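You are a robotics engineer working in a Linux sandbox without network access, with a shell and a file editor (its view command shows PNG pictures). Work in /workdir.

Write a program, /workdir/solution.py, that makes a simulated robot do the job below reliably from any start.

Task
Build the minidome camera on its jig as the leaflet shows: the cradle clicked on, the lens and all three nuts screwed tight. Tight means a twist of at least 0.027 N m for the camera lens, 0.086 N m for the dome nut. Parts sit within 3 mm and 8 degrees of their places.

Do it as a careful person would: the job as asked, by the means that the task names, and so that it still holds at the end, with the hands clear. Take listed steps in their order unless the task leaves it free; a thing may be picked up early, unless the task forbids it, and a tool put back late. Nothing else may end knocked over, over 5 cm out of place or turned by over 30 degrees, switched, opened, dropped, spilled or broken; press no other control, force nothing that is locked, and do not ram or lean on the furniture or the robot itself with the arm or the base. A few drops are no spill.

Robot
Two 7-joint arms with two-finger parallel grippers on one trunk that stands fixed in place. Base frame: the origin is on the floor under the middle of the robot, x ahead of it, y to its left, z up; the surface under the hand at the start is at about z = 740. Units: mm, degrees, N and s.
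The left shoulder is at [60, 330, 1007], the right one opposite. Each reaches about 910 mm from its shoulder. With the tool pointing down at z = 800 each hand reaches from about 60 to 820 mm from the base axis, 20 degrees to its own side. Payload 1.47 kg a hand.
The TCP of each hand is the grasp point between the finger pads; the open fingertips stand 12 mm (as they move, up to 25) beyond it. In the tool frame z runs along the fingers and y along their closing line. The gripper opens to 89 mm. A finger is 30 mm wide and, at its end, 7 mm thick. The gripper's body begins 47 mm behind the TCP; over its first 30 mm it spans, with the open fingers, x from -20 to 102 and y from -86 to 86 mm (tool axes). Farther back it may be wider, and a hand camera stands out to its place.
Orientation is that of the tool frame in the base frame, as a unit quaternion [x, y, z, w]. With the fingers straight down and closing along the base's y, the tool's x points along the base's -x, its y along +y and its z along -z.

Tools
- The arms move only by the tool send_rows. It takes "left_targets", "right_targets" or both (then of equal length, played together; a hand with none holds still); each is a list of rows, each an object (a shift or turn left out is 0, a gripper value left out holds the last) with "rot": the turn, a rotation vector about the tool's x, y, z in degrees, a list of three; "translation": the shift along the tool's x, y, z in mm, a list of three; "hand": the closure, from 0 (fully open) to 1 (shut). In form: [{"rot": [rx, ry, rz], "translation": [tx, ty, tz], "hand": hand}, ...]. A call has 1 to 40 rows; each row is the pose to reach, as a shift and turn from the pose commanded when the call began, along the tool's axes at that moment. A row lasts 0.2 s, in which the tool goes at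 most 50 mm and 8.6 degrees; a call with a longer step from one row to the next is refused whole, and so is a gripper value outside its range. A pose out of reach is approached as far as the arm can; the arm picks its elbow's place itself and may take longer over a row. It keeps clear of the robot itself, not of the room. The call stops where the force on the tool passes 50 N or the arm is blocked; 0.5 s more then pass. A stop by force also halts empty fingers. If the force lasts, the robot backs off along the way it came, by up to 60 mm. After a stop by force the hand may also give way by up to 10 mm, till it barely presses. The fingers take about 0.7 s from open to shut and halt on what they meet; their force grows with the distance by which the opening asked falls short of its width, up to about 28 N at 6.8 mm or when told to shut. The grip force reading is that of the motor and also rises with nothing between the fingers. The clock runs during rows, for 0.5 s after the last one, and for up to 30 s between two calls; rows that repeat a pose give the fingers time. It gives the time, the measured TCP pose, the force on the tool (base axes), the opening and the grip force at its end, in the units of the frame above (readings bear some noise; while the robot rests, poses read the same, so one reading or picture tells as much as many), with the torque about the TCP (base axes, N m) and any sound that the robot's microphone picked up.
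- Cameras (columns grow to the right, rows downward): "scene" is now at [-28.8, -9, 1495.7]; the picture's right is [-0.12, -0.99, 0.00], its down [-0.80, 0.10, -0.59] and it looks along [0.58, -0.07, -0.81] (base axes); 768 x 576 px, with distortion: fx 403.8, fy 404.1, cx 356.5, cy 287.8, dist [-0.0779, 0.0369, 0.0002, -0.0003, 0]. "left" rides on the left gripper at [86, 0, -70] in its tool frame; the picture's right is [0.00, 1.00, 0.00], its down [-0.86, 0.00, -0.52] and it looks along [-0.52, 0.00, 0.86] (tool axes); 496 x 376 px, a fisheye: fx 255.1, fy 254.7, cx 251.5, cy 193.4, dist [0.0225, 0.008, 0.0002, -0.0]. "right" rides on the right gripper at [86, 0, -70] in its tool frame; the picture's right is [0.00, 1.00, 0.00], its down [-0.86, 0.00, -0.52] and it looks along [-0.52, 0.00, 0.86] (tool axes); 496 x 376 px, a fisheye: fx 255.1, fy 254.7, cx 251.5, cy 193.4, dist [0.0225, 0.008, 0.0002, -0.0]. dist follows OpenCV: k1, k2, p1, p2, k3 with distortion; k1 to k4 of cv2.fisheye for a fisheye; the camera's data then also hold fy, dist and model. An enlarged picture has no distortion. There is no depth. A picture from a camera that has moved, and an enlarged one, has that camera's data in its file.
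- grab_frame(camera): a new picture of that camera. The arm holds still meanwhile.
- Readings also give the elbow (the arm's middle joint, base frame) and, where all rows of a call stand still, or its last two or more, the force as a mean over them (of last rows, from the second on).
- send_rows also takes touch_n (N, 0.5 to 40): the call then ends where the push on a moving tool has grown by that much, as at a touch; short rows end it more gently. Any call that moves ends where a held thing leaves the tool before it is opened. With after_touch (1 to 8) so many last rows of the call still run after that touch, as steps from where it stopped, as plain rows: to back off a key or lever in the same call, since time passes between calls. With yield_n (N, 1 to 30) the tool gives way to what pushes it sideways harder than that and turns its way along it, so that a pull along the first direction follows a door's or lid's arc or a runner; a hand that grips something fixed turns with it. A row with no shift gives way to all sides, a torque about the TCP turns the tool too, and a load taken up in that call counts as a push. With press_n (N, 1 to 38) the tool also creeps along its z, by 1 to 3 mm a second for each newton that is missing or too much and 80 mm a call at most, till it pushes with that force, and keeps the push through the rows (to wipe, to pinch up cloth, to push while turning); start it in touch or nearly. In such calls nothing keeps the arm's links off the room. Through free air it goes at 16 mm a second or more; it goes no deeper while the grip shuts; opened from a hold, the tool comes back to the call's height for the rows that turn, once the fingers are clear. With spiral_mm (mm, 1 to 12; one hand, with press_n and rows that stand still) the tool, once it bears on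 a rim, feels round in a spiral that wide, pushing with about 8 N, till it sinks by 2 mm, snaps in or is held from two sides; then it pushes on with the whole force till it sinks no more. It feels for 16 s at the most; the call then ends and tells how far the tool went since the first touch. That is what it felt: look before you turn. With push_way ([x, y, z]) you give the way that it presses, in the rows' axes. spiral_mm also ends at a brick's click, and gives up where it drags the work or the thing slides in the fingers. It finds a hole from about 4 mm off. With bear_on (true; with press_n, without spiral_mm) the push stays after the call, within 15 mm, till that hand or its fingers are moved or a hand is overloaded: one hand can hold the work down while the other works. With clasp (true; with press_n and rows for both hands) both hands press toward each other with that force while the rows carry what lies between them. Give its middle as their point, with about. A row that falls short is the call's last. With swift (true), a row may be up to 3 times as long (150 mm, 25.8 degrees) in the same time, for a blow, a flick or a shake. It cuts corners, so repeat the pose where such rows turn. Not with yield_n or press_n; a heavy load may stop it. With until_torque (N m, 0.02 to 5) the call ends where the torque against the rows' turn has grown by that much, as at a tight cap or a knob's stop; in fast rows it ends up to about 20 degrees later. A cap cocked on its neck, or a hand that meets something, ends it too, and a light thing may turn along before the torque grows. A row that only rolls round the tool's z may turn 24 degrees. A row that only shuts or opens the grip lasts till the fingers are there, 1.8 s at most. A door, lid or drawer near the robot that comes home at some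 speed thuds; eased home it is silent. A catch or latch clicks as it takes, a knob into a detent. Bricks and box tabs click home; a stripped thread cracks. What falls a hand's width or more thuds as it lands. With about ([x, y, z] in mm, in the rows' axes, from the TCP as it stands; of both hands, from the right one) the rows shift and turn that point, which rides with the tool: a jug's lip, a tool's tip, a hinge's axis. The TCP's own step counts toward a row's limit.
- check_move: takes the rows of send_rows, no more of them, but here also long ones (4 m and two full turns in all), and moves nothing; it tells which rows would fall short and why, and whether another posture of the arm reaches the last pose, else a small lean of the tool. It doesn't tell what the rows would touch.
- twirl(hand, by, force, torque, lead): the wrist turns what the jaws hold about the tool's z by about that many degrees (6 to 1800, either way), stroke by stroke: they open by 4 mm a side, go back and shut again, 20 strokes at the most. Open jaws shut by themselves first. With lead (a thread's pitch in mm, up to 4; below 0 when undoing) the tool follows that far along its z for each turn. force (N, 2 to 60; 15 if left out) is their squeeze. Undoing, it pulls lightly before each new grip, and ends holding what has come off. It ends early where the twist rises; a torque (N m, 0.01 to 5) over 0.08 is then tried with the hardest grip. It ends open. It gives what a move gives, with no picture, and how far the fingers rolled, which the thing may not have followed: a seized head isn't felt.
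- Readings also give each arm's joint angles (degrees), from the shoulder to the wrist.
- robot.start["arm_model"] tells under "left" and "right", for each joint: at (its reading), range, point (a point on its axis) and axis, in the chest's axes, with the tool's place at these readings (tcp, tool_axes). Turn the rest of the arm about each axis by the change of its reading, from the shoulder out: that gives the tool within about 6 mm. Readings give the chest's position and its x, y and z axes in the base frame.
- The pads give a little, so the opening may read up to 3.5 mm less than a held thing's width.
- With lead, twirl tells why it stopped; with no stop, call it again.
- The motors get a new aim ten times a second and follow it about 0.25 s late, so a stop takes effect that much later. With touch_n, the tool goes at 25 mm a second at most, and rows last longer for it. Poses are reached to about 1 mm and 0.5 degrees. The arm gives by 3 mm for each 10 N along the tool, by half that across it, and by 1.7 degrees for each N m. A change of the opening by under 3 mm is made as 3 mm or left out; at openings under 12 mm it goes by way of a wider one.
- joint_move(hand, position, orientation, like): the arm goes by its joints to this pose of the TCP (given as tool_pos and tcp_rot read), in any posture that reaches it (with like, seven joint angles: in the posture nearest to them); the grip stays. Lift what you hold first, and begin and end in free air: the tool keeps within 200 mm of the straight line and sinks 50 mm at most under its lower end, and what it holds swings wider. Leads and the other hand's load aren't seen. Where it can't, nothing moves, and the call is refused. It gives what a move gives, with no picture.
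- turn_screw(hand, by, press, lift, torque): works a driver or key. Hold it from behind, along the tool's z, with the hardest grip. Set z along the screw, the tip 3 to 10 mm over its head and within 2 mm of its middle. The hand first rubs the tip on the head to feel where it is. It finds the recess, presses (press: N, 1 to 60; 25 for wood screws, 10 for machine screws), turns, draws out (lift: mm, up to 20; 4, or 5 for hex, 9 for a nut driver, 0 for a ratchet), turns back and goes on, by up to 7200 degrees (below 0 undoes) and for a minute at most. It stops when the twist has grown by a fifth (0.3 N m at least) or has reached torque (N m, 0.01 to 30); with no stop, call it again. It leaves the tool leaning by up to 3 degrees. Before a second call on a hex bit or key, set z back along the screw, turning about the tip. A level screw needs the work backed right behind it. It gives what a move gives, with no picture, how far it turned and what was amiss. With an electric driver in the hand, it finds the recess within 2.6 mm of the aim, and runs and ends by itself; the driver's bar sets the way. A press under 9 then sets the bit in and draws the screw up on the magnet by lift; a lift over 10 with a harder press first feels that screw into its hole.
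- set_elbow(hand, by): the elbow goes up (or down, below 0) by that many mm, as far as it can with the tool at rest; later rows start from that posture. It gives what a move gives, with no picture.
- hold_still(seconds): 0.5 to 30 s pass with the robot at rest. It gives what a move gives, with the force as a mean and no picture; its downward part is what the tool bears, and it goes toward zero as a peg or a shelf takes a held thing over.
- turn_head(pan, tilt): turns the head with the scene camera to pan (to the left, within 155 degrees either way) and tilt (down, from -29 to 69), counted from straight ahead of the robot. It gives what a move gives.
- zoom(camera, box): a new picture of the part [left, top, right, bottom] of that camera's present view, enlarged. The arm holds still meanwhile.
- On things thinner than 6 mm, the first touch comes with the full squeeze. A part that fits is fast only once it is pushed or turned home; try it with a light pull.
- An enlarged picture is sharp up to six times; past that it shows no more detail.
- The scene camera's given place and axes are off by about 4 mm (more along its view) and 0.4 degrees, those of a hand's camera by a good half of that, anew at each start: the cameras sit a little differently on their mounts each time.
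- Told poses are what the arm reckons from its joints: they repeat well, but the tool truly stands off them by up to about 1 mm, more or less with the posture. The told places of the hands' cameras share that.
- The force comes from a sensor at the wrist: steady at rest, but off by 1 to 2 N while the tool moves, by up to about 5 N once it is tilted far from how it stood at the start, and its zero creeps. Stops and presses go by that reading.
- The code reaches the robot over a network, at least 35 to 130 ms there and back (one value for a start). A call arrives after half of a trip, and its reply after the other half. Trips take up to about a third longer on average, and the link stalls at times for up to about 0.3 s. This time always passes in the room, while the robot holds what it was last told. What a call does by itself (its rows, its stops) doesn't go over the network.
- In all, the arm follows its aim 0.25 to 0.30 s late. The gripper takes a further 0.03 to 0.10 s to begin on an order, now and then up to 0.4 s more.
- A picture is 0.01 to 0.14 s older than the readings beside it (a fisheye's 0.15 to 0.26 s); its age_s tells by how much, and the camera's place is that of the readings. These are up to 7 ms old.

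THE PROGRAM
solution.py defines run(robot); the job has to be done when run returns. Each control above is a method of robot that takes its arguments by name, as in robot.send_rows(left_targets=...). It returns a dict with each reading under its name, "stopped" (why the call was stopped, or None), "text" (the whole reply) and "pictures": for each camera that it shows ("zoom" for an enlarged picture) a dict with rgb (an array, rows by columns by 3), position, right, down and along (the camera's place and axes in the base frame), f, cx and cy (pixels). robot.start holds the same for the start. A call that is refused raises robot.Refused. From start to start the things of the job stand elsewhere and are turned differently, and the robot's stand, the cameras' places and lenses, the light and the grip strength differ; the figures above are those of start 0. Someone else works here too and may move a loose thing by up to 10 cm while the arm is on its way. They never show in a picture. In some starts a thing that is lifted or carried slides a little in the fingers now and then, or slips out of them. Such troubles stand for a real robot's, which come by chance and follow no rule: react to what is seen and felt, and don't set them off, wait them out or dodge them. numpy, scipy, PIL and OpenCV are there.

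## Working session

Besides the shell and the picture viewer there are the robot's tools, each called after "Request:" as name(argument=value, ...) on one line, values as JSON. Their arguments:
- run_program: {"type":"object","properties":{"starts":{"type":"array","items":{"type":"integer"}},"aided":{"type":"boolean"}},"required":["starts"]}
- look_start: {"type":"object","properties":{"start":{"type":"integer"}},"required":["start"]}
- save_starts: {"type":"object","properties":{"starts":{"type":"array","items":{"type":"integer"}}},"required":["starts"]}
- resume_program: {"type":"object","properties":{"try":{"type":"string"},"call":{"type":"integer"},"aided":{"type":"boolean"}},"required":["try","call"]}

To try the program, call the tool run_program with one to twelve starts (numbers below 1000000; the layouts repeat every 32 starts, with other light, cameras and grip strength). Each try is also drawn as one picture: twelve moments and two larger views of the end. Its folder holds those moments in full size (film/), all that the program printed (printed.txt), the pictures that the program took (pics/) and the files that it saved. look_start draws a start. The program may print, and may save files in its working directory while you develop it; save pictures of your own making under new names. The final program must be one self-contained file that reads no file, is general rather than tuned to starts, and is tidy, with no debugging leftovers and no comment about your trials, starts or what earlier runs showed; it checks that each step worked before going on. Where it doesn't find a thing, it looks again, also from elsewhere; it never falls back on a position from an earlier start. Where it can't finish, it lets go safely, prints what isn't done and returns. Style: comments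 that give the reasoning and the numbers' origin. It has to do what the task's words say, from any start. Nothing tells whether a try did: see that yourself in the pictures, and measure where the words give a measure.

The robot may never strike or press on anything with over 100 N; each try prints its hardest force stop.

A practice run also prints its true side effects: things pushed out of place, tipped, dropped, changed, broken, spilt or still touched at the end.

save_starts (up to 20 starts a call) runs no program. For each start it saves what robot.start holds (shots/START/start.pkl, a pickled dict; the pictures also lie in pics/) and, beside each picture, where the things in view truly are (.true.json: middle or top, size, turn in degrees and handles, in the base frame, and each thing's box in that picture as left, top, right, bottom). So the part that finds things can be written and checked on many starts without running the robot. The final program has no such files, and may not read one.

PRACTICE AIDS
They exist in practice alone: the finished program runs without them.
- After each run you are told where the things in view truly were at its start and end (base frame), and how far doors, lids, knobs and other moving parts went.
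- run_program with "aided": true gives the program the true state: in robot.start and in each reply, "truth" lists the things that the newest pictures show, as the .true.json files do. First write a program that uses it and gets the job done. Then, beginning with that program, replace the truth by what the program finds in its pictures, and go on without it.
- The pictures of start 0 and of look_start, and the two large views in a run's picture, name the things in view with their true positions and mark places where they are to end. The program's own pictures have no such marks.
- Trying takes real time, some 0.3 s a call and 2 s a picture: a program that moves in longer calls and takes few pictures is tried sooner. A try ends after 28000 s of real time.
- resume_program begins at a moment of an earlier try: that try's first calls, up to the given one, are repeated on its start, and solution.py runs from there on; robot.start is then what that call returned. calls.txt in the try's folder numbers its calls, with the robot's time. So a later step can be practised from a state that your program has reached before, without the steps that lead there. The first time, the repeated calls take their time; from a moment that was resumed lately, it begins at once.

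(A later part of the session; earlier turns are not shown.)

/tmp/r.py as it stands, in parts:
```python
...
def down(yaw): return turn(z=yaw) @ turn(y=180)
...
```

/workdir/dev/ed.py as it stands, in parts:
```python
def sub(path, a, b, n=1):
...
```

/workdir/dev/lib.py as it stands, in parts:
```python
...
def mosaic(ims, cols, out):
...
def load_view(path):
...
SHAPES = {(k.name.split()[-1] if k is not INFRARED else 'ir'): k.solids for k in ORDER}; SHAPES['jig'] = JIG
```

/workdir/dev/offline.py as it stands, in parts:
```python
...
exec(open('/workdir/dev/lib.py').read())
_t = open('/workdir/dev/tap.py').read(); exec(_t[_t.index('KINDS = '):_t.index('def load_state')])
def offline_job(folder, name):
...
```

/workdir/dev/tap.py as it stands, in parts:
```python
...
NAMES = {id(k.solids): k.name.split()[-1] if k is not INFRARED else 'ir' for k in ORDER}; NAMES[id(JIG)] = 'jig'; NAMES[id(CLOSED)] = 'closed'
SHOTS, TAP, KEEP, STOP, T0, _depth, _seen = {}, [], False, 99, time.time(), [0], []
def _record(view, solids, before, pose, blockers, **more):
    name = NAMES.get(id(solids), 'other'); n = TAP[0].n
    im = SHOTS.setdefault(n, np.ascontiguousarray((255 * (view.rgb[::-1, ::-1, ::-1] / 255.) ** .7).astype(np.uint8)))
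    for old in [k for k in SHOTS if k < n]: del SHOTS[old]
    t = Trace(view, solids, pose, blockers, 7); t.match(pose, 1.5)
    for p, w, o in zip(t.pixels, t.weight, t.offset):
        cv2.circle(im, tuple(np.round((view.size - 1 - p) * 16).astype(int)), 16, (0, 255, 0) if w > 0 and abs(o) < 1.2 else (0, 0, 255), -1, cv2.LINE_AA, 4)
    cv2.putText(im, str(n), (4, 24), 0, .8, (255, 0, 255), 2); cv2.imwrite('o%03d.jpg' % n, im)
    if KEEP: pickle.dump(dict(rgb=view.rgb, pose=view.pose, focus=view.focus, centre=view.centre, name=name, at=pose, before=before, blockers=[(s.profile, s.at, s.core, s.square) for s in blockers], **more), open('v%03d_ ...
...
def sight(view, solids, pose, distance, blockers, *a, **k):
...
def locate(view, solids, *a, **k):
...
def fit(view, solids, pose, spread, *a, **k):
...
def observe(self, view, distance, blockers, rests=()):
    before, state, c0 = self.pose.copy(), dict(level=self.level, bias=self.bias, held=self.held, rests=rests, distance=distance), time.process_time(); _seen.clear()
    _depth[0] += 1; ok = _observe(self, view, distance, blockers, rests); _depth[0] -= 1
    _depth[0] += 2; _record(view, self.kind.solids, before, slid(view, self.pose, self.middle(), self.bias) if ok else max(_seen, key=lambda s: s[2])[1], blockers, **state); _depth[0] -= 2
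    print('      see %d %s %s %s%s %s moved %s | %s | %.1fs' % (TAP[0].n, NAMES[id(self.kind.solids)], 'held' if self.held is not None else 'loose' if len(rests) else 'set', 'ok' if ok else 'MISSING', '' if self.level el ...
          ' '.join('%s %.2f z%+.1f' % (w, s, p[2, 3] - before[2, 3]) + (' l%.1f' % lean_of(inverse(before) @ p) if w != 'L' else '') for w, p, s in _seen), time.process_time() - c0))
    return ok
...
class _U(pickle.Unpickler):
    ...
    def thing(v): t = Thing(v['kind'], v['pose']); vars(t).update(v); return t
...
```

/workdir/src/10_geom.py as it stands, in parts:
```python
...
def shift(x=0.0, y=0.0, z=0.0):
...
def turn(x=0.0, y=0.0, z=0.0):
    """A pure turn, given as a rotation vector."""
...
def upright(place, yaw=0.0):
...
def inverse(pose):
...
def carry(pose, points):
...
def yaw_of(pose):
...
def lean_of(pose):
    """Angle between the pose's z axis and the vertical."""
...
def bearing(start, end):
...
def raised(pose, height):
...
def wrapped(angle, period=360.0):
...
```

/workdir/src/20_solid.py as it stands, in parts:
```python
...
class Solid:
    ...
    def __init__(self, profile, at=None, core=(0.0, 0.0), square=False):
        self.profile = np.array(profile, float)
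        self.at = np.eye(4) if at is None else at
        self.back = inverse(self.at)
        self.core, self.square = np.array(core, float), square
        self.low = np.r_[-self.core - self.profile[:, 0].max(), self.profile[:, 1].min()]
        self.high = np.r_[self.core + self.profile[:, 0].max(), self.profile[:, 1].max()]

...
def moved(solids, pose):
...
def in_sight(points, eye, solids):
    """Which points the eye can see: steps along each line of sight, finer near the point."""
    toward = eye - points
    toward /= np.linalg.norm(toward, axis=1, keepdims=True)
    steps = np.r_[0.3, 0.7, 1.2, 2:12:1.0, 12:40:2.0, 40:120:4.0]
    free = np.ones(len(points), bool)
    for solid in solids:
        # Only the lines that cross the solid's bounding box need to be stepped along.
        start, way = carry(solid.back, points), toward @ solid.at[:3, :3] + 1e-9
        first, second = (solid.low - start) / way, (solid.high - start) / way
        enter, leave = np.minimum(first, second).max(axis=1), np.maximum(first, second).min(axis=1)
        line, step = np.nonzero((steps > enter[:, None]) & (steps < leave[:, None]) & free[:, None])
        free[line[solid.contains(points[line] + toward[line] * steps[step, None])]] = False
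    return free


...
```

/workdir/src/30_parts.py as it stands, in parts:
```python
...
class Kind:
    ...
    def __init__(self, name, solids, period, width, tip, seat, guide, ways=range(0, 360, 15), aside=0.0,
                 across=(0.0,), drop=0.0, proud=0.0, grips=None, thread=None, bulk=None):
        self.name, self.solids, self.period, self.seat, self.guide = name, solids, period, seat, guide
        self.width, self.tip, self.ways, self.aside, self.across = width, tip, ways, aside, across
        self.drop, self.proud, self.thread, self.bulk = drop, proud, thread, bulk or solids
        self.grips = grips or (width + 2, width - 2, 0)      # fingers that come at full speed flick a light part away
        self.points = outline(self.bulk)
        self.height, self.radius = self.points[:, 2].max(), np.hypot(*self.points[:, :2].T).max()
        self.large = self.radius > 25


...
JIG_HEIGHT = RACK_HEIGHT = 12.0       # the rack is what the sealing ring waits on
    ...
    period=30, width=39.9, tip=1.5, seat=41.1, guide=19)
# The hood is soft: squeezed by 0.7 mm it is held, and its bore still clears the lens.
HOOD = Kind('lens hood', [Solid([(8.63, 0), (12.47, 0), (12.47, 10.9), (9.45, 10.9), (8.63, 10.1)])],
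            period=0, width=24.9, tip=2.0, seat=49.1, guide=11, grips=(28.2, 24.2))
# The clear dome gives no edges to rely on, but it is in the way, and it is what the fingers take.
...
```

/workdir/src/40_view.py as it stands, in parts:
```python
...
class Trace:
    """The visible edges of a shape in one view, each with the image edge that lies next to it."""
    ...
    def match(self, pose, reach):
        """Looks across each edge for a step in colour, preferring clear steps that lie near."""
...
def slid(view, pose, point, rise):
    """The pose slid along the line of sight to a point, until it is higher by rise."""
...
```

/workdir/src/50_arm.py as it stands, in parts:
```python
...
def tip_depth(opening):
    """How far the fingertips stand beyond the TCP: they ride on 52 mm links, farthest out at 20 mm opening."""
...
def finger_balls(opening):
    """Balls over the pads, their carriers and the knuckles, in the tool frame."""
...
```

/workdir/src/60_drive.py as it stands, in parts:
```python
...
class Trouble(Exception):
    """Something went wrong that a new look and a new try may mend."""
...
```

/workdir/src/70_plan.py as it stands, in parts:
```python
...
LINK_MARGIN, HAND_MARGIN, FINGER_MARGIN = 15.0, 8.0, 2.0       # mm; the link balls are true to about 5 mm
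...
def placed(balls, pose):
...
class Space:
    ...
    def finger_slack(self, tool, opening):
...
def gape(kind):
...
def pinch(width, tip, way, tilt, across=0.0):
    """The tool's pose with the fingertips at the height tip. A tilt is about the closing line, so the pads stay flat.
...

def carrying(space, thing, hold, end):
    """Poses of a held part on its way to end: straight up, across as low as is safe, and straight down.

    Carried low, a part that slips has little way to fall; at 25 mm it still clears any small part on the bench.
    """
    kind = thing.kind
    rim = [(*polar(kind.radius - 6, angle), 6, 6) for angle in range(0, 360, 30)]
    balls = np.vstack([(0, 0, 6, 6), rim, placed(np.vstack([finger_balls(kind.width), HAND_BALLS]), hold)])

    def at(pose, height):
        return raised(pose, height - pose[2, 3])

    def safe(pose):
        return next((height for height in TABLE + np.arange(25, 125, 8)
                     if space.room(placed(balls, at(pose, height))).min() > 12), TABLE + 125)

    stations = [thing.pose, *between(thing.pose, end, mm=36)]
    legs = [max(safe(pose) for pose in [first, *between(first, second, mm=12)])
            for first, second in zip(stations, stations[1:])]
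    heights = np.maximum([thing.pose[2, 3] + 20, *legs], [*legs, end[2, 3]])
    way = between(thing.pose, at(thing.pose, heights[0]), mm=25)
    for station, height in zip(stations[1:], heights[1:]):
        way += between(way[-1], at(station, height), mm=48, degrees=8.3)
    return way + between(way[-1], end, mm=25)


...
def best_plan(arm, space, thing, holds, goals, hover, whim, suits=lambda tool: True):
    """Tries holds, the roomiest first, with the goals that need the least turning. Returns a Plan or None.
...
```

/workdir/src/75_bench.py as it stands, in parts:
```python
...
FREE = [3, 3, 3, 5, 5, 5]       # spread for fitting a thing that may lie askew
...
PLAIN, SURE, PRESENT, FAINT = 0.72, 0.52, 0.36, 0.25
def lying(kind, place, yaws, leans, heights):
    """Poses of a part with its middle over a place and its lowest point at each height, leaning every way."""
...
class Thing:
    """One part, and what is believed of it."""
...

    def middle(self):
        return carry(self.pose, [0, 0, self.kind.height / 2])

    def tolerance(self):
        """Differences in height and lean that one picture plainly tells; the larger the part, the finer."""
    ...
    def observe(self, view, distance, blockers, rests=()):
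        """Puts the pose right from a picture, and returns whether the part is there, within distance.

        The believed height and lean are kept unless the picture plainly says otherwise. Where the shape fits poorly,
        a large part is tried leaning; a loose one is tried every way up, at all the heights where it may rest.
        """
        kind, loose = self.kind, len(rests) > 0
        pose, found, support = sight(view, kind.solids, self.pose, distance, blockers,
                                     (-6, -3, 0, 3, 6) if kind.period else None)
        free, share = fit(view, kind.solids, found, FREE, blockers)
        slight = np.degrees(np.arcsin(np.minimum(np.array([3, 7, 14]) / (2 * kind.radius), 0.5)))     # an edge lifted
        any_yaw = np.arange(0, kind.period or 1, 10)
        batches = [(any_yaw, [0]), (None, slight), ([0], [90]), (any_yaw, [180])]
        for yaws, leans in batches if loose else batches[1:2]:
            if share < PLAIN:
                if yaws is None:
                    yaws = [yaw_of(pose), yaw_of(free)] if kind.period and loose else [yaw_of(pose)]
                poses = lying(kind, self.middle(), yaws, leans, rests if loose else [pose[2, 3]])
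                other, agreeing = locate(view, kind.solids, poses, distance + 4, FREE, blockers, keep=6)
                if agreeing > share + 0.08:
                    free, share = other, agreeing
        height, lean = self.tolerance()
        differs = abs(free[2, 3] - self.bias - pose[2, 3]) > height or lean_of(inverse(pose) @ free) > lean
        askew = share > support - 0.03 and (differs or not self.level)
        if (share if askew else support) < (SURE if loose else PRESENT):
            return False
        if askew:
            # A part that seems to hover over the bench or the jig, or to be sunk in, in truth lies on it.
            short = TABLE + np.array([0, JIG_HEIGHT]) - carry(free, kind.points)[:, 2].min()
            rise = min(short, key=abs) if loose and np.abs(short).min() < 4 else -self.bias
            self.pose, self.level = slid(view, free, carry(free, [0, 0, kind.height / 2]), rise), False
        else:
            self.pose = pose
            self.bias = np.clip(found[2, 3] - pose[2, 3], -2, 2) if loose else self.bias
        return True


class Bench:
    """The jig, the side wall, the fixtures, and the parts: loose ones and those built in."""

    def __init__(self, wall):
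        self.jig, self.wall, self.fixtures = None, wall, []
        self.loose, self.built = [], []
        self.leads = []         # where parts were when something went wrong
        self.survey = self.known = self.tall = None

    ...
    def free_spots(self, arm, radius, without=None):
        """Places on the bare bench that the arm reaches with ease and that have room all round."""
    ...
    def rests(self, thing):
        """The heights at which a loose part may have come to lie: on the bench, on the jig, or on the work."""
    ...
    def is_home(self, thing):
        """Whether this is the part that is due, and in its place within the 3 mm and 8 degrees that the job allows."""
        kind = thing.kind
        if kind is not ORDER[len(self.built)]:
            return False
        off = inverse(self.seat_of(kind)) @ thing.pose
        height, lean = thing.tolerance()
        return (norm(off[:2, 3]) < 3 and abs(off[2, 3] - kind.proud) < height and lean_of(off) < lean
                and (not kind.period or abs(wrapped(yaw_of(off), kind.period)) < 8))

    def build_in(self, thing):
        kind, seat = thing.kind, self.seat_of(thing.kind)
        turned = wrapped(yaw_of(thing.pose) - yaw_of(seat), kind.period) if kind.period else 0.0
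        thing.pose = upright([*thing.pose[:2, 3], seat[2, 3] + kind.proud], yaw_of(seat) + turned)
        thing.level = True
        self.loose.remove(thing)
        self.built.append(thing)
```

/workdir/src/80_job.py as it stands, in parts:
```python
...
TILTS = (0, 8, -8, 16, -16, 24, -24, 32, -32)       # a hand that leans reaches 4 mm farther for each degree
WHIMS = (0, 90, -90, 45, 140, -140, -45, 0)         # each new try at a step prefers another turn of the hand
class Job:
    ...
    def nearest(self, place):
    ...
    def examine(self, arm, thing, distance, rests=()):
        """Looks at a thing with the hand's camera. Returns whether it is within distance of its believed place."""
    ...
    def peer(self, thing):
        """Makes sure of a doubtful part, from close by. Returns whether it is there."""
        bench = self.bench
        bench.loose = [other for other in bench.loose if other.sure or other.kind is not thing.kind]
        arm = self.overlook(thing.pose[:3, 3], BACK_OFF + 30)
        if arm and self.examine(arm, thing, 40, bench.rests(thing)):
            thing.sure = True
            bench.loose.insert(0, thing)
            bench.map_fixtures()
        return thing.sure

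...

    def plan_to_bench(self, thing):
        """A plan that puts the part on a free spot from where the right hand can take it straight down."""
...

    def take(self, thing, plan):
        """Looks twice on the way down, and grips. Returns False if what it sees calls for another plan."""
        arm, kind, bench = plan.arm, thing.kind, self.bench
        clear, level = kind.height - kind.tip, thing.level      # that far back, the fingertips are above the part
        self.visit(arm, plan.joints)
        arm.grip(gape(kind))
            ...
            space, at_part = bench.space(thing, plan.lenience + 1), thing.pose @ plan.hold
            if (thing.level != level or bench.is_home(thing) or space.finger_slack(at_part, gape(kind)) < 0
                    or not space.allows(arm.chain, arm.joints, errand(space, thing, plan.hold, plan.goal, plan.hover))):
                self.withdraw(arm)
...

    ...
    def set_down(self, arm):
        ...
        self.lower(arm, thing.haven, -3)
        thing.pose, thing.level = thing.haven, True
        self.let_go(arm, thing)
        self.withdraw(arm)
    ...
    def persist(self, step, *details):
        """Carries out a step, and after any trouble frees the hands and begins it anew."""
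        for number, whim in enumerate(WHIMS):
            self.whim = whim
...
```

```bash
cd /workdir; cat > /tmp/a.py <<'E'
__file__='/workdir/dev/lib.py'
exec(open('/workdir/dev/lib.py').read())
K={(k.name.split()[-1] if k is not INFRARED else 'ir'):k for k in ORDER}
ims=[]
for p in ['029_start13/v376_hood','029_start13/v607_hood','029_start13/v261_lens']:
    v,d,bl=load_view('/workdir/runs/%s.pkl'%p); k=K[d['name']]
    tool=d['before']@inverse(d['held'])
    best=[]
    for pitch in (-20,-14,-8,0,8,14,20):
      for dz in (0,3,6):
        mid=carry(d['held'],[0,0,k.height/2])
        h=shift(*mid)@shift(z=dz)@turn(y=pitch)@shift(*-mid)@d['held']
        pose,s=locate(v,k.solids,[tool@h],6,FREE,bl,keep=2)
        h2=inverse(tool)@pose
        best.append((s,pitch,dz,gap(d['held'],h2),pose))
    best.sort(key=lambda b:-b[0]); print(p)
    for b in best[:5]: print('   %.2f'%b[0],*b[1:4])
    for pose in (d['at'],best[0][4]):
        im=np.ascontiguousarray((255*(v.rgb[:,:,::-1]/255.)**.5).astype(np.uint8))
        t=Trace(v,k.solids,pose,bl,7); t.match(pose,1.5)
        for q,w,o in zip(t.pixels,t.weight,t.offset): cv2.circle(im,tuple(np.round(q*16).astype(int)),14,(0,255,0) if w>0 and abs(o)<1.2 else (0,0,255),-1,cv2.LINE_AA,4)
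        ims.append(im[::-1,::-1])
mosaic(ims[0::2]+ims[1::2],3,'/workdir/pics/a.png')
E
python3 /tmp/a.py; python3 dev/log.py 029_start13 -a | sed -n '/== mount lens/,/== screw/p' | cut -c1-200
```

```text
029_start13/v376_hood
   0.54 0 6 [-2.84  0.12  4.56 -0.68 -1.91 -0.82]
   0.52 0 3 [-1.97  0.12  3.82 -0.65 -1.05 -7.73]
   0.51 0 0 [-1.89  0.13  3.75 -0.74 -0.94 -1.82]
   0.49 -8 6 [-1.52  0.15  3.38 -0.57 -3.88 -2.69]
   0.48 -8 3 [-1.5   0.15  3.36 -0.7  -3.88 -0.93]
029_start13/v607_hood
   0.60 8 3 [ 0.33  0.11 -1.22 -0.26  0.5  -2.56]
   0.59 0 0 [ 0.32  0.12 -1.21 -0.29  0.49 -0.78]
   0.59 0 3 [ 0.33  0.11 -1.22 -0.26  0.5  -1.27]
   0.59 -8 0 [ 0.33  0.12 -1.22 -0.3   0.5   0.9 ]
   0.59 -8 3 [ 0.33  0.12 -1.22 -0.3   0.5   0.91]
029_start13/v261_lens
   0.50 0 0 [-1.4   0.06  1.55  0.56 -0.28  0.49]
   0.49 0 3 [-1.41  0.06  1.56  0.71 -0.29  1.69]
   0.47 8 0 [-1.53  0.09  2.37 -0.48  6.28  1.34]
   0.47 14 3 [-1.46  0.11  2.29 -0.39  6.3   2.33]
   0.47 8 3 [-1.46  0.1   2.3  -0.91  6.3  -0.53]
== mount lens after call 251 t 380 real 377
   plan right tilt 8 0.1s yaw -44 -> -44 goal [ 647.25 -139.8   794.3 ] [  15.   59.   -1.   44.   -6.   73. -120.]
  252   386s r joint_move  dq 2 -> [765.6, -170.7, 870.0] F[0.0, 0.1, 0.0] Tz-0.020 w38.1/0
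  253   387s r 1 rows hand 0.66  -> [766.0, -170.8, 871.5] F[0.0, 0.2, -0.1] Tz-0.020 w30.1/0
      see 254 lens loose ok [ 774.3  -179.37  740.  ] moved [-1.46  0.9   0.    0.  ] | L 0.83 z+2.0 F 0.83 z+1.4 l0.9 | 0.1s
  255   388s r 4 rows  -> [772.9, -178.1, 792.1] F[0.3, -0.1, 0.0] Tz-0.020 w30.1/0
      see 256 lens loose ok [ 775.53 -180.1   740.  ] moved [ 1.22 -0.73  0.    0.  ] | L 0.60 z+1.4 F 0.69 z+1.2 l1.1 S 0.71 z+1.2 l1.1 S 0.70 z+1.2 l1.1 S 0.40 z+11.0 l90.5 S 0.40 z+15.1 l
  257   391s r 1 rows  -> [774.8, -179.1, 787.2] F[0.1, 0.2, -0.2] Tz-0.020 w30.1/0
  258   392s r 5 rows {'touch_n': 6} -> [775.8, -180.4, 771.6] F[0.1, 0.2, 0.0] Tz-0.020 w30.1/0
  259   394s r 3 rows hand 1.00  -> [775.7, -180.5, 771.5] F[0.0, 0.1, -0.1] Tz-0.020 w15.7/28
  260   397s r 10 rows  -> [647.5, -139.7, 843.7] F[0.1, 0.0, -0.3] Tz-0.010 w15.7/28
      see 261 lens held ok ASKEW 0.7 [ 649.48 -141.71  809.47] moved [ 2.29 -2.2  -2.73 -0.75] | L 0.50 z-1.1 F 0.49 z-1.4 l0.7 | 0.1s
      sight 261 block [ 647.55 -140.41  778.2 ] moved [ 0.29 -0.61 -0.04] rise 0.81 sup 0.78
  262   398s r 3 rows  -> [644.8, -138.5, 834.6] F[0.1, 0.2, 0.0] Tz-0.010 w15.7/28
  263   400s r 7 rows {'touch_n': 4.0} -> [645.9, -138.2, 829.9] F[0.1, -0.1, 0.8] Tz-0.010 w15.7/28 stopped in row 7 (right hand): TOUCH
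  264   402s r 4 rows {'touch_n': 4.0} -> [646.2, -138.0, 829.9] F[0.3, 0.0, 1.0] Tz-0.020 w15.7/28 stopped in row 4 (right hand): TOUCH
      lowered to 1.3
  265   403s r 5 rows  -> [646.6, -137.1, 829.6] F[0.1, -0.6, 2.2] Tz-0.010 w15.7/28
  266   404s r 1 rows hand 0.66  -> [646.9, -137.0, 828.6] F[0.1, 0.0, 0.0] Tz-0.010 w29.4/0
  267   406s r 4 rows  -> [647.0, -137.6, 856.0] F[-0.3, 0.0, -0.4] Tz-0.010 w29.4/0
      see 268 lens set ok [ 647.84 -139.95  796.1 ] moved [0.29 0.46 0.   0.  ] | L 0.62 z+1.1 F 0.76 z+0.9 l1.0 | 0.1s
  269   407s r 1 rows  -> [646.4, -137.8, 864.5] F[0.0, 0.1, -0.1] Tz-0.010 w29.4/0
== screw lens True after call 269 t 407 real 402
```

View /workdir/pics/a.png

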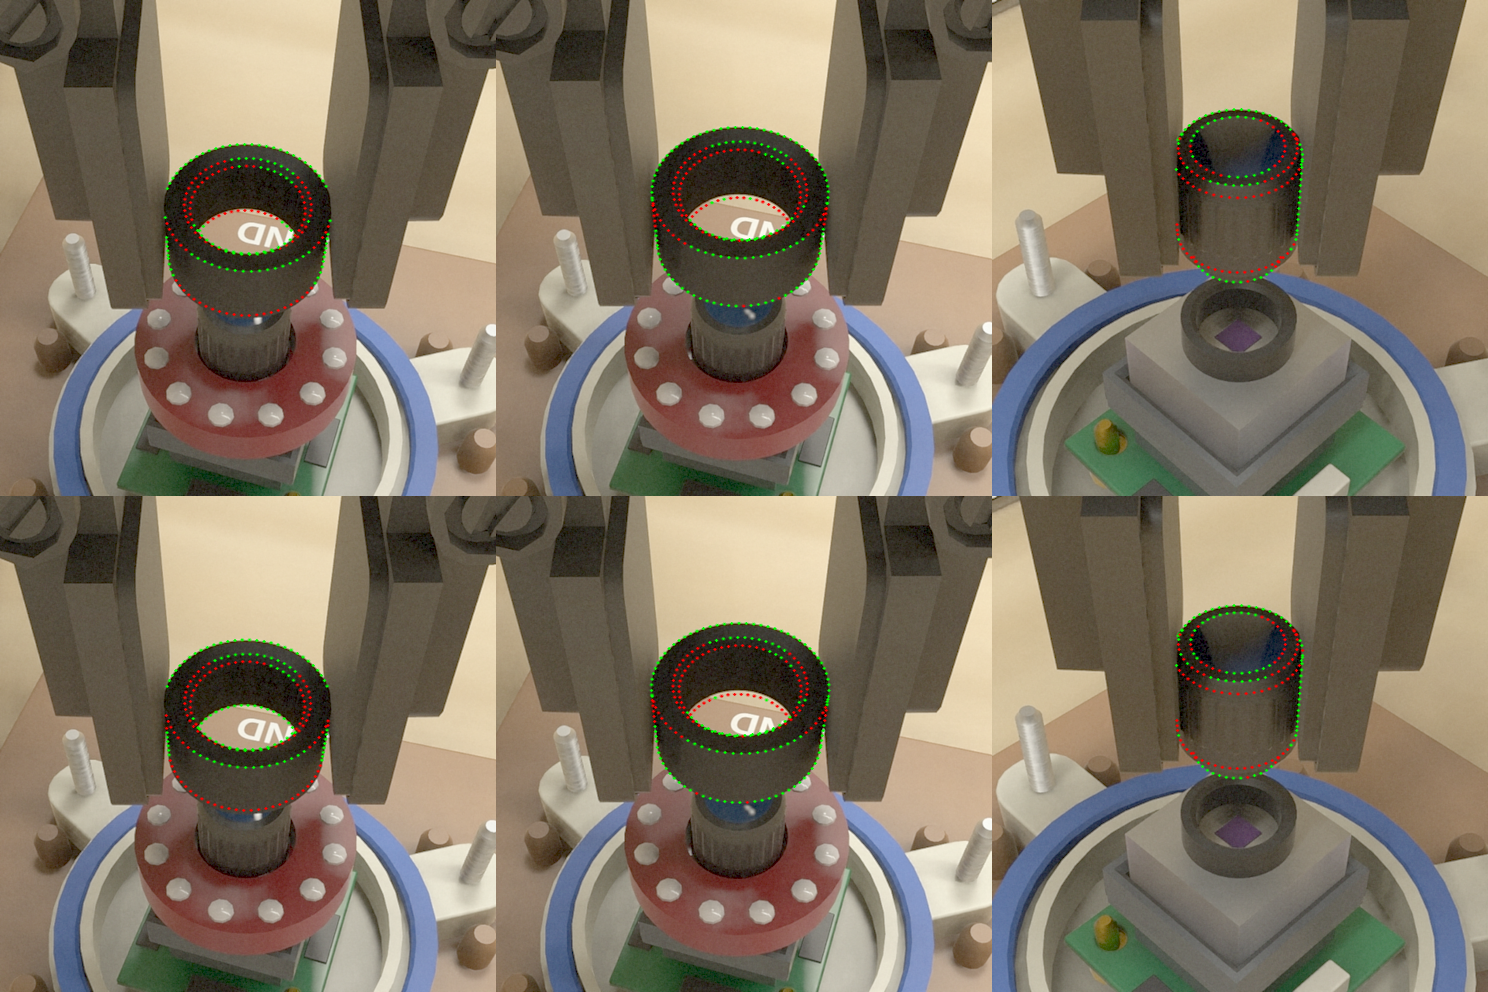

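```bash
cd /workdir; python3 - <<'E'
exec(open('/workdir/dev/ed.py').read())
sub('src/20_solid.py',"self.back = inverse(self.at)","self.back = np.linalg.inv(self.at)")
sub('src/20_solid.py',"toward @ solid.at[:3, :3] + 1e-9","toward @ solid.back[:3, :3].T + 1e-9")
sub('src/30_parts.py',"""        self.large = self.radius > 25
""","""
    def showing(self, angle):
        \"\"\"What shows of a turn about the part's own axis.\"\"\"
        return wrapped(angle, self.period) if self.period else 0.0
""")
sub('src/30_parts.py',"""# The hood is soft: squeezed by 0.7 mm it is held, and its bore still clears the lens.""",
"""# The hood is soft. Squeezed by 1.6 mm it is held, even if the fingers stop 0.8 mm short, and still fits the lens.""")
sub('src/30_parts.py',"seat=49.1, guide=11, grips=(28.2, 24.2))","seat=49.1, guide=11, drop=2.5, grips=(27.5, 23.3))")
sub('src/75_bench.py',"""    def middle(self):""","""    def shape(self):
        \"\"\"Its solids in its own frame, as they look now: the fingers squash the hood.\"\"\"
        if self.kind is not HOOD or self.held is None:
            return self.kind.solids
        return moved(HOOD.solids, inverse(self.held) @ np.diag([1, HOOD.grips[-1] / HOOD.width, 1, 1]) @ self.held)

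    def middle(self):""")
s=open('src/75_bench.py').read()
a=s.index("        The believed height and lean are kept"); b=s.index("class Bench:")
s=s[:a]+'''        The believed height and lean are kept unless the picture plainly says otherwise. Where the shape fits poorly,
        it is tried leaning; a loose part is tried every way up, at all the heights where it may rest.
        """
        kind, solids, loose = self.kind, self.shape(), len(rests) > 0
        pose, found, support = sight(view, solids, self.pose, distance, blockers,
                                     (-6, -3, 0, 3, 6) if kind.period else None)
        free, share = fit(view, solids, found, FREE, blockers)
        slight = np.degrees(np.arcsin(np.minimum(np.array([3, 7, 14]) / (2 * kind.radius), 0.5)))     # an edge lifted
        any_yaw = np.arange(0, kind.period or 1, 10)
        for yaws, leans in ((any_yaw, [0]), (None, slight), ([0], [90]), (any_yaw, [180])):
            if share < PLAIN and (loose or yaws is None):
                if yaws is None:
                    yaws = [yaw_of(pose), yaw_of(free)] if kind.period and loose else [yaw_of(pose)]
                poses = lying(kind, self.middle(), yaws, leans, rests if loose else [pose[2, 3]])
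                other, agreeing = locate(view, solids, poses, distance + 4, FREE, blockers, keep=6)
                if agreeing > share + 0.08:
                    free, share = other, agreeing
        height, lean = self.tolerance()
        differs = abs(free[2, 3] - self.bias - pose[2, 3]) > height or lean_of(inverse(pose) @ free) > lean
        askew = share > support - 0.03 and (differs or not self.level)
        if (share if askew else support) < (SURE if loose else PRESENT):
            return False
        if not askew:
            self.pose = pose
            self.bias = np.clip(found[2, 3] - pose[2, 3], -2, 2) if loose else self.bias
            return True
        # A part that seems to hover over the bench or the jig, or to be sunk in, in truth lies on it.
        short = TABLE + np.array([0, JIG_HEIGHT]) - carry(free, kind.points)[:, 2].min()
        rise = min(short, key=abs) if loose and np.abs(short).min() < 4 else -self.bias
        spin = yaw_of(inverse(self.pose) @ free)
        self.pose = slid(view, free, carry(free, [0, 0, kind.height / 2]), rise) @ turn(z=kind.showing(spin) - spin)
        self.level = loose and abs(short[0]) < 4 and lean_of(free) < lean
        if self.level:
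            self.pose = upright([*self.pose[:2, 3], TABLE], yaw_of(self.pose))
        return True


'''+s[b:]
open('src/75_bench.py','w').write(s)
sub('src/75_bench.py',"""                and (not kind.period or abs(wrapped(yaw_of(off), kind.period)) < 8))""","""                and abs(kind.showing(yaw_of(off))) < 8)""")
sub('src/75_bench.py',"""        turned = wrapped(yaw_of(thing.pose) - yaw_of(seat), kind.period) if kind.period else 0.0
""","""        turned = kind.showing(yaw_of(thing.pose) - yaw_of(seat))
""")
sub('src/70_plan.py',"""def carrying(space""",'''def footings(thing):
    """Level frames under the middle of a toppled part, with x toward its top, or along a side if it is upside down."""
    kind, pose = thing.kind, thing.pose
    foot = [*thing.middle()[:2], carry(pose, kind.points)[:, 2].min()]
    if lean_of(pose) < 150:
        return [upright(foot, bearing((0, 0), pose[:2, 2]))]
    return [upright(foot, yaw_of(pose @ DOWN) + way) for way in kind.ways]


def righting(thing):
    """The tool's pose over a footing from which it can roll a toppled part upright.

    The hand leans 15 degrees toward the part's top and later swings to 55 the other way, where its body is 1 cm off
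    the bench; the part falls the last 20 degrees by itself. For either corner of the pads to clear the bench in its
    turn, they take it only 3 mm deep and 5 mm off their middle, and no lower than 8 mm.
    """
    height = max(thing.middle()[2] - carry(thing.pose, thing.kind.points)[:, 2].min(), 8)
    return shift(z=height) @ turn(y=15) @ turn(z=180) @ DOWN @ shift(5, 0, 3 - tip_depth(thing.kind.width))


def carrying(space''')
sub('src/70_plan.py',"""    balls = np.vstack([(0, 0, 6, 6), rim, placed(np.vstack([finger_balls(kind.width), HAND_BALLS]), hold)])""",
"""    hand = placed(np.vstack([finger_balls(kind.width), HAND_BALLS]), hold)
    balls = np.vstack([(0, 0, 6, 6), (0, 0, kind.height - 2, 6), rim, hand])""")
s=open('src/80_job.py').read()
a=s.index("    def plan_to_bench(self, thing):"); b=s.index("    def take(self, thing, plan):")
s=s[:a]+'''    def errands(self, thing):
        """Pairs of holds and goals that put a part on a free spot, where the right hand can take it straight down."""
        kind, back = thing.kind, inverse(thing.pose)
        spots = [shift(*spot, TABLE) for spot in self.bench.free_spots(self.right, kind.radius, thing)]
        tilts = (*TILTS, 40, -40, 50, -50)
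        if lean_of(thing.pose) < 45:
            goals = [spot @ turn(z=yaw_of(thing.pose) + yaw) for spot in spots for yaw in (0, 60, -60)]
            yield from ((holds(kind, tilt), goals) for tilt in tilts for holds in (grasps, makeshifts))
            return

        def laid(footing, roll):
            pose = turn(y=-roll) @ inverse(footing) @ thing.pose
            pose = raised(pose, -carry(pose, kind.points)[:, 2].min())
            return [spot @ turn(z=heading) @ pose for spot in spots for heading in (0, 45, -45)]

        for footing in footings(thing):
            yield [back @ footing @ righting(thing)], laid(footing, min(lean_of(thing.pose), 70))
        # Where there is no room to right it, it is first carried off as it lies.
        for tilt, footing in itertools.product(tilts, footings(thing)):
            tip = max(thing.middle()[2] - footing[2, 3] - 5, 1)
            yield [back @ footing @ pinch(kind.width, tip, way, tilt) for way in (0, 180)], laid(footing, 0)

    def plan_to_bench(self, thing):
        for lenience in (0.0, FINGER_MARGIN + 0.5):
            space = self.bench.space(thing, lenience)
            for holds, goals in self.errands(thing):
                for arm in self.nearest(thing.pose[:3, 3]):
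                    plan = best_plan(arm, space, thing, holds, goals, 10.0, self.whim)
                    if plan:
                        return plan
        raise Trouble(f'no way to take the {thing.kind.name}')

'''+s[b:]
open('src/80_job.py','w').write(s)
sub('src/80_job.py',"""        clear, level = kind.height - kind.tip, thing.level      # that far back, the fingertips are above the part
""","""        clear = kind.height - kind.tip      # that far back, the fingertips are above the part
        planned, level = thing.pose, thing.level
""")
sub('src/80_job.py',"""            if (thing.level != level or bench.is_home(thing) or space.finger_slack(at_part, gape(kind)) < 0
""","""            if (thing.level != level or lean_of(inverse(planned) @ thing.pose) > 8 or bench.is_home(thing)
                    or space.finger_slack(at_part, gape(kind)) < 0
""")
sub('src/80_job.py',"""        thing.pose, thing.level = thing.haven, True
        self.let_go""","""        thing.pose = thing.haven
        thing.sure = thing.level = lean_of(thing.haven) < 1      # let go at a slant, it will still tip or roll
        self.let_go""")
sub('src/80_job.py',"""        if arm and self.examine(arm, thing, 40, bench.rests(thing)):""","""        if arm and any(self.examine(arm, thing, distance, bench.rests(thing)) for distance in (8, 40)):""")
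sub('src/80_job.py',"for number, whim in enumerate(WHIMS):","for number, whim in enumerate(WHIMS * 2):")
sub('dev/tap.py',"name = NAMES.get(id(solids), 'other'); n = TAP[0].n","name = NAMES.get(id(solids), 'hood'); n = TAP[0].n")
sub('dev/tap.py',"_record(view, self.kind.solids, before,","_record(view, self.shape(), before,")
E
grep -n "large" src/*.py; python3 dev/t_observe.py '02[5-9]*/v*' held,set,loose
```

```text
src/30_parts.py:117:    """The two fingertips in the tool frame: a 2 mm pad on a slightly larger plate."""
src/60_drive.py:121:        """An enlarged picture of a ball. The camera's told place is rounded, so it is reckoned from the tool."""
src/75_bench.py:45:        """Differences in height and lean that one picture plainly tells; the larger the part, the finer."""
src/80_job.py:63:        """Enlarged pictures of the whole bench from the head."""
025_start0/v079_board      held ok  level [ 0.01 -0.17  0.  ] sup 0.80 (was 0.80, lean 0.0) 0.3s
025_start0/v257_hood       held ok  ASKEW  3.5 [3.58 2.1  5.04] sup 0.31 (was 0.67, lean 0.0) 0.3s
025_start5/v048_board      loose ok  ASKEW  4.4 [-1.15  0.57  1.83] sup 0.84 (was 0.85, lean 4.4) 0.3s
025_start5/v063_board      loose ok  ASKEW  4.1 [-0.98 -0.06  1.8 ] sup 0.77 (was 0.82, lean 4.1) 0.3s
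025_start5/v078_board      loose ok  ASKEW  4.9 [-3.23 -0.58 -3.37] sup 0.80 (was 0.80, lean 4.9) 0.3s
025_start5/v093_board      loose ok  ASKEW  4.4 [-1.21  0.44  1.83] sup 0.84 (was 0.87, lean 4.4) 0.3s
025_start5/v108_board      loose ok  ASKEW  4.2 [-1.09  0.03  1.81] sup 0.78 (was 0.82, lean 4.2) 0.3s
025_start5/v123_board      loose ok  ASKEW  5.1 [-2.42 -0.1  -1.61] sup 0.78 (was 0.78, lean 5.1) 0.3s
025_start5/v138_board      loose ok  ASKEW  5.0 [-3.27 -0.56 -3.39] sup 0.81 (was 0.81, lean 5.0) 0.3s
026_start10/v063_ring      held ok  ASKEW  1.2 [-0.58  0.73  0.37] sup 0.74 (was 0.74, lean 1.2) 0.1s
026_start10/v083_board     loose ok  ASKEW 12.3 [-9.59  0.19  6.1 ] sup 0.75 (was 0.75, lean 12.3) 5.8s
026_start10/v086_board     loose ok  ASKEW  4.8 [ 0.33 -0.51  1.68] sup 0.81 (was 0.81, lean 4.8) 0.4s
026_start10/v089_board     loose ok  ASKEW  0.7 [ 0.09 -0.04  0.26] sup 0.83 (was 0.83, lean 0.7) 0.4s
026_start10/v091_board     loose ok  ASKEW  1.0 [-0.19  0.15 -0.05] sup 0.84 (was 0.84, lean 1.0) 0.4s
026_start5/v037_board      loose ok  ASKEW  4.7 [-1.1   0.42  1.94] sup 0.74 (was 0.74, lean 4.7) 0.3s
026_start5/v040_board      loose ok  ASKEW  0.9 [-0.05 -0.25  0.02] sup 0.66 (was 0.66, lean 0.9) 0.3s
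026_start5/v042_board      loose ok  ASKEW  0.9 [ 0.45 -0.01 -0.25] sup 0.59 (was 0.59, lean 0.9) 0.3s
026_start5/v062_board      loose ok  ASKEW  4.7 [-1.33 -0.02  1.96] sup 0.75 (was 0.75, lean 4.7) 0.3s
026_start5/v065_board      loose ok  ASKEW  0.2 [0.12 0.1  0.  ] sup 0.88 (was 0.88, lean 0.2) 0.3s
026_start5/v067_board      loose ok  ASKEW  0.1 [ 0.25 -0.23 -0.03] sup 0.80 (was 0.80, lean 0.1) 0.3s
026_start5/v087_board      loose ok  ASKEW  4.8 [-1.04  0.07  1.97] sup 0.76 (was 0.76, lean 4.8) 0.3s
026_start5/v090_board      loose ok  ASKEW  0.9 [-0.11  0.15 -0.04] sup 0.67 (was 0.67, lean 0.9) 0.3s
026_start5/v092_board      loose ok  ASKEW  0.9 [ 0.6   0.27 -0.18] sup 0.57 (was 0.57, lean 0.9) 0.3s
026_start5/v112_board      loose ok  ASKEW  4.6 [-1.08  0.19  1.91] sup 0.75 (was 0.75, lean 4.6) 0.3s
026_start5/v115_board      loose ok  ASKEW  0.9 [-0.02  0.11  0.02] sup 0.70 (was 0.70, lean 0.9) 0.3s
026_start5/v117_board      loose ok  ASKEW  0.9 [ 0.5   0.25 -0.17] sup 0.57 (was 0.57, lean 0.9) 0.3s
026_start5/v137_board      loose ok  ASKEW  4.6 [-1.33 -0.1   1.97] sup 0.74 (was 0.74, lean 4.6) 0.3s
026_start5/v140_board      loose ok  ASKEW  0.9 [-0.1   0.27 -0.18] sup 0.84 (was 0.84, lean 0.9) 0.3s
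026_start5/v142_board      loose ok  ASKEW  0.6 [ 0.33 -0.33  0.23] sup 0.62 (was 0.62, lean 0.6) 0.3s
026_start5/v162_board      loose ok  ASKEW  4.6 [-1.1   0.19  1.87] sup 0.77 (was 0.77, lean 4.6) 0.3s
026_start5/v165_board      loose ok  ASKEW  0.9 [0.05 0.13 0.05] sup 0.62 (was 0.62, lean 0.9) 0.3s
026_start5/v167_board      loose ok  ASKEW  0.9 [ 0.34 -0.05 -0.23] sup 0.55 (was 0.55, lean 0.9) 0.3s
026_start5/v187_board      loose ok  ASKEW  5.0 [-0.76  0.62  1.93] sup 0.76 (was 0.76, lean 5.0) 0.3s
026_start5/v190_board      loose ok  ASKEW  0.7 [-0.   -0.28  0.07] sup 0.65 (was 0.65, lean 0.7) 0.3s
026_start5/v192_board      loose ok  ASKEW  0.9 [ 0.32  0.36 -0.22] sup 0.56 (was 0.56, lean 0.9) 0.3s
026_start5/v212_board      loose ok  ASKEW  5.1 [-0.8   0.68  2.11] sup 0.71 (was 0.71, lean 5.1) 0.3s
026_start5/v215_board      loose ok  ASKEW  1.1 [ 0.11 -0.23 -0.08] sup 0.63 (was 0.63, lean 1.1) 0.3s
026_start5/v217_board      loose ok  ASKEW  0.9 [ 0.36  0.15 -0.35] sup 0.56 (was 0.56, lean 0.9) 0.3s
029_start12/v302_hood      held ok  ASKEW  3.5 [-0.06  5.36  5.24] sup 0.21 (was 0.49, lean 0.0) 0.4s
029_start13/v059_base      loose ok  ASKEW 14.9 [11.6   1.41  0.89] sup 0.85 (was 0.85, lean 14.9) 5.3s
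029_start13/v062_base      loose ok  ASKEW  1.1 [ 1.33 -0.44  0.64] sup 0.88 (was 0.88, lean 1.1) 0.7s
029_start13/v064_base      loose ok  ASKEW  0.0 [-0.78  0.05 -0.  ] sup 0.89 (was 0.89, lean 0.0) 0.7s
029_start13/v087_base      loose ok  ASKEW 10.0 [3.15 0.93 8.52] sup 0.91 (was 0.91, lean 10.0) 6.0s
029_start13/v092_base      loose ok  ASKEW  0.6 [-0.28 -0.83 -0.59] sup 0.85 (was 0.85, lean 0.6) 0.7s
029_start13/v094_base      loose ok  ASKEW  0.0 [ 1.02 -0.1  -0.05] sup 0.82 (was 0.82, lean 0.0) 0.7s
029_start13/v134_ring      held ok  ASKEW  2.8 [-1.2   5.17 -0.3 ] sup 0.85 (was 0.88, lean 2.8) 0.4s
029_start13/v222_block     loose MISS level [0. 0. 0.] sup 0.05 (was 0.35, lean 168.7) 2.8s
029_start13/v245_block     held ok  ASKEW  0.2 [ 0.01  0.47 -4.23] sup 0.67 (was 0.67, lean 0.2) 0.5s
029_start13/v261_lens      held ok  ASKEW  0.7 [ 2.29 -2.2  -2.73] sup 0.49 (was 0.49, lean 0.7) 0.3s
029_start13/v360_ir        held ok  level [-0.24 -0.11  0.  ] sup 0.88 (was 0.88, lean 0.0) 0.5s
029_start13/v376_hood      held ok  level [1.16 0.13 0.  ] sup 0.31 (was 0.52, lean 1.2) 0.3s
029_start13/v382_hood      set ok  ASKEW 21.0 [-0.33  0.21  5.09] sup 0.73 (was 0.28, lean 0.0) 0.9s
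029_start13/v398_hood      loose MISS ASKEW  0.0 [0. 0. 0.] sup 0.15 (was 0.35, lean 173.6) 7.9s
029_start13/v434_hood      loose MISS ASKEW  0.0 [0. 0. 0.] sup 0.24 (was 0.46, lean 92.0) 7.6s
029_start13/v452_hood      loose MISS level [0. 0. 0.] sup 0.13 (was 0.29, lean 92.9) 1.7s
029_start13/v475_hood      loose ok  ASKEW 18.3 [1.33 0.52 6.  ] sup 0.77 (was 0.80, lean 18.3) 0.2s
029_start13/v478_hood      loose ok  ASKEW  2.8 [-0.36  0.25 -0.33] sup 0.87 (was 0.88, lean 2.8) 0.2s
029_start13/v480_hood      loose ok  ASKEW  0.2 [-0.59 -0.81  0.28] sup 0.90 (was 0.90, lean 0.2) 0.2s
029_start13/v502_hood      held MISS level [0. 0. 0.] sup 0.06 (was 0.19, lean 0.0) 0.3s
029_start13/v528_hood      held MISS level [0. 0. 0.] sup 0.10 (was 0.18, lean 3.5) 0.3s
029_start13/v555_hood      held MISS level [0. 0. 0.] sup 0.12 (was 0.16, lean 0.0) 0.3s
029_start13/v581_hood      held MISS level [0. 0. 0.] sup 0.10 (was 0.19, lean 5.2) 0.3s
029_start13/v607_hood      held ok  ASKEW  4.1 [5.3  1.07 6.  ] sup 0.33 (was 0.56, lean 0.0) 0.3s
029_start5/v037_board      loose ok  ASKEW  5.0 [-1.05  0.59  2.04] sup 0.71 (was 0.71, lean 5.0) 0.3s
029_start5/v040_board      loose ok  ASKEW  1.1 [-1.01 -1.84 -4.09] sup 0.83 (was 0.83, lean 1.1) 0.3s
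029_start5/v042_board      loose ok  ASKEW  0.9 [1.49 1.9  3.83] sup 0.55 (was 0.55, lean 0.9) 0.3s
029_start5/v065_board      loose ok  ASKEW  4.8 [-1.28  0.3   1.97] sup 0.76 (was 0.76, lean 4.8) 0.3s
029_start5/v068_board      loose ok  ASKEW  0.6 [ 0.24  0.37 -0.19] sup 0.83 (was 0.83, lean 0.6) 0.3s
029_start5/v070_board      loose ok  ASKEW  0.5 [-0.12 -0.66  0.17] sup 0.61 (was 0.61, lean 0.5) 7.4s
029_start5/v093_board      loose ok  ASKEW  5.1 [-1.15  0.24  2.06] sup 0.78 (was 0.78, lean 5.1) 0.3s
029_start5/v096_board      loose ok  ASKEW  0.9 [-0.05  0.23  0.  ] sup 0.64 (was 0.64, lean 0.9) 0.3s
029_start5/v098_board      loose ok  ASKEW  0.9 [ 0.45  0.05 -0.28] sup 0.58 (was 0.58, lean 0.9) 0.3s
029_start5/v121_board      loose ok  ASKEW  4.7 [-0.84  0.8   1.91] sup 0.80 (was 0.80, lean 4.7) 0.3s
029_start5/v124_board      loose ok  ASKEW  0.7 [-0.04 -0.03 -0.14] sup 0.75 (was 0.75, lean 0.7) 0.3s
029_start5/v126_board      loose ok  ASKEW  0.3 [0.71 0.15 0.05] sup 0.59 (was 0.59, lean 0.3) 0.3s
029_start5/v149_board      loose ok  ASKEW  5.4 [-1.45  0.22  2.1 ] sup 0.75 (was 0.75, lean 5.4) 0.3s
029_start5/v152_board      loose ok  ASKEW  0.9 [-0.16  0.37  0.05] sup 0.84 (was 0.84, lean 0.9) 0.3s
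029_start5/v154_board      loose ok  ASKEW  0.7 [ 0.48 -0.08 -0.03] sup 0.82 (was 0.82, lean 0.7) 0.3s
029_start5/v376_hood       held ok  ASKEW  3.3 [5.11 2.91 5.02] sup 0.36 (was 0.71, lean 0.0) 0.3s
029_start8/v045_base       held ok  level [-0.04  0.07  0.  ] sup 0.84 (was 0.84, lean 0.0) 0.6s
029_start8/v094_board      held ok  level [-0.1   0.05  0.  ] sup 0.80 (was 0.80, lean 0.0) 0.3s
029_start8/v274_hood       held ok  ASKEW  2.9 [2.08 3.96 3.95] sup 0.30 (was 0.57, lean 0.0) 0.3s
```

```bash
cd /workdir; cat > /tmp/a.py <<'E'
__file__='/workdir/dev/lib.py'
exec(open('/workdir/dev/lib.py').read())
import sys
for p in sys.argv[1:]:
    v,d,bl=load_view('/workdir/runs/%s.pkl'%p); k=HOOD
    res=[]
    for sx in (0.98,1,1.01,1.02,1.04):
      for sy in (0.92,0.94,0.96,0.98,1):
       for sz in (1,):
        sol=moved(k.solids,inverse(d['held'])@np.diag([sx,sy,sz,1])@d['held'])
        pose,s=locate(v,sol,[d['before']],5,[3,3,3,1,1,0],bl,keep=2)
        tool=d['before']@inverse(d['held'])
        res.append((s,sx,sy,gap(d['held'],inverse(tool)@pose)[:5]))
    res.sort(key=lambda r:-r[0]); print(p,'bias %.1f'%d['bias'])
    for r in res[:4]: print('   %.2f'%r[0],*r[1:])
E
python3 /tmp/a.py 025_start0/v257_hood 029_start12/v302_hood 029_start5/v376_hood 029_start8/v274_hood 029_start13/v607_hood 029_start13/v376_hood; python3 dev/t_observe.py '029_start13/v[34][93][84]_hood' loose 8
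```

```text
025_start0/v257_hood bias 1.1
   0.67 1.01 1 [-0.77  0.04 -0.59 -0.09  0.24]
   0.66 0.98 0.98 [ 0.8   0.06 -2.27 -0.07 -0.34]
   0.66 1.02 1 [-0.97  0.03 -0.35  0.02  0.65]
   0.66 1 1 [-0.56  0.05 -0.85 -0.17 -0.13]
029_start12/v302_hood bias 0.6
   0.48 1.01 0.98 [ 1.44  0.11 -1.48 -1.21  1.41]
   0.48 1.02 1 [ 0.17  0.15 -0.14 -1.19  1.05]
   0.48 0.98 0.98 [ 1.81  0.08 -2.08 -0.56 -0.41]
   0.48 1 0.98 [ 1.53  0.11 -1.64 -1.23  0.93]
029_start5/v376_hood bias 0.8
   0.71 1.02 1 [ 0.83  0.1  -0.5  -0.58  0.68]
   0.71 1.01 1 [ 1.03  0.11 -0.74 -0.68  0.29]
   0.70 1 0.98 [ 2.15  0.11 -1.84 -0.28  0.61]
   0.70 1 1 [ 1.22  0.11 -0.98 -0.72 -0.07]
029_start8/v274_hood bias 0.8
   0.67 1.04 1 [-0.68  0.06  0.94  0.17  1.14]
   0.67 1 0.98 [ 1.11  0.01 -1.01  0.19  0.26]
   0.67 0.98 0.96 [ 2.48 -0.03 -2.45  0.21  0.11]
   0.67 0.98 0.98 [ 1.33  0.   -1.36  0.19 -0.56]
029_start13/v607_hood bias 0.6
   0.60 0.98 0.98 [ 1.67  0.15 -2.67 -0.27  0.3 ]
   0.59 1.02 1 [-0.04  0.1  -0.73 -0.19  1.29]
   0.59 1 0.98 [ 1.41  0.15 -2.27 -0.48  1.23]
   0.59 1.01 1 [ 0.15  0.11 -0.98 -0.26  0.89]
029_start13/v376_hood bias 0.7
   0.64 1.02 0.98 [-0.26  0.17  2.36 -0.72  1.26]
   0.64 0.98 0.96 [ 1.49  0.23  0.33 -0.66  0.24]
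   0.64 1.01 0.98 [-0.09  0.18  2.12 -0.74  0.81]
   0.63 1 0.98 [ 0.07  0.19  1.89 -0.79  0.39]
029_start13/v398_hood      loose ok  ASKEW 16.0 [  3.63   0.49 -35.47] sup 0.86 (was 0.35, lean 173.6) 3.1s
029_start13/v434_hood      loose ok  ASKEW 21.1 [ 0.72 -0.46  5.99] sup 0.81 (was 0.46, lean 92.0) 3.2s
```

```bash
cd /workdir; cat > /tmp/a.py <<'E'
__file__='/workdir/dev/lib.py'
exec(open('/workdir/dev/lib.py').read())
import collections
SHAPES['closed']=CLOSED
def share(v,sol,pose,bl): return len(Trace(v,sol,pose,bl).points)/max(len(Trace(v,sol,pose).points),1)
v,d,bl=load_view('/workdir/runs/029_start13/v398_hood.pkl')
t=Thing(HOOD,d['before'],level=False); t.observe(v,8,bl,d['rests']); print(share(v,HOOD.solids,t.pose,bl), len(Trace(v,HOOD.solids,t.pose,bl).points))
out=collections.defaultdict(list)
for g in sorted(glob.glob('/workdir/runs/02[59]*/v*.pkl')):
    v,d,bl=load_view(g)
    what='sight' if 'rests' not in d else 'held' if d['held'] is not None else 'loose' if len(d['rests']) else 'set'
    out[d['name'],what].append(share(v,SHAPES[d['name']],d['at'],bl))
for k in sorted(out): print(k,'%.2f %.2f'%(min(out[k]),np.median(out[k])),end=' | ')
E
python3 /tmp/a.py
```

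```text
0.08433734939759036 14
('base', 'held') 0.92 0.95 | ('base', 'loose') 1.00 1.00 | ('base', 'set') 1.00 1.00 | ('base', 'sight') 0.17 0.67 | ('block', 'held') 0.91 0.92 | ('block', 'loose') 1.00 1.00 | ('block', 'set') 0.90 0.91 | ('block', 'sight') 0.65 0.75 | ('board', 'held') 0.66 0.69 | ('board', 'loose') 0.82 1.00 | ('board', 'set') 0.91 0.91 | ('board', 'sight') 0.62 0.68 | ('cover', 'held') 0.78 0.85 | ('cover', 'loose') 1.00 1.00 | ('cover', 'set') 0.78 0.79 | ('cradle', 'held') 0.89 0.94 | ('cradle', 'loose') 1.00 1.00 | ('cradle', 'set') 0.92 0.97 | ('cradle', 'sight') 0.50 0.53 | ('hood', 'held') 0.89 0.92 | ('hood', 'loose') 0.70 1.00 | ('hood', 'set') 0.90 0.92 | ('ir', 'held') 0.95 1.00 | ('ir', 'loose') 1.00 1.00 | ('ir', 'set') 0.87 0.88 | ('jig', 'sight') 0.52 1.00 | ('lens', 'held') 0.89 0.93 | ('lens', 'loose') 1.00 1.00 | ('lens', 'set') 0.93 0.94 | ('lens', 'sight') 0.19 0.46 | ('ring', 'held') 0.65 0.77 | ('ring', 'loose') 0.88 0.94 | ('ring', 'set') 0.79 0.80 | 
```

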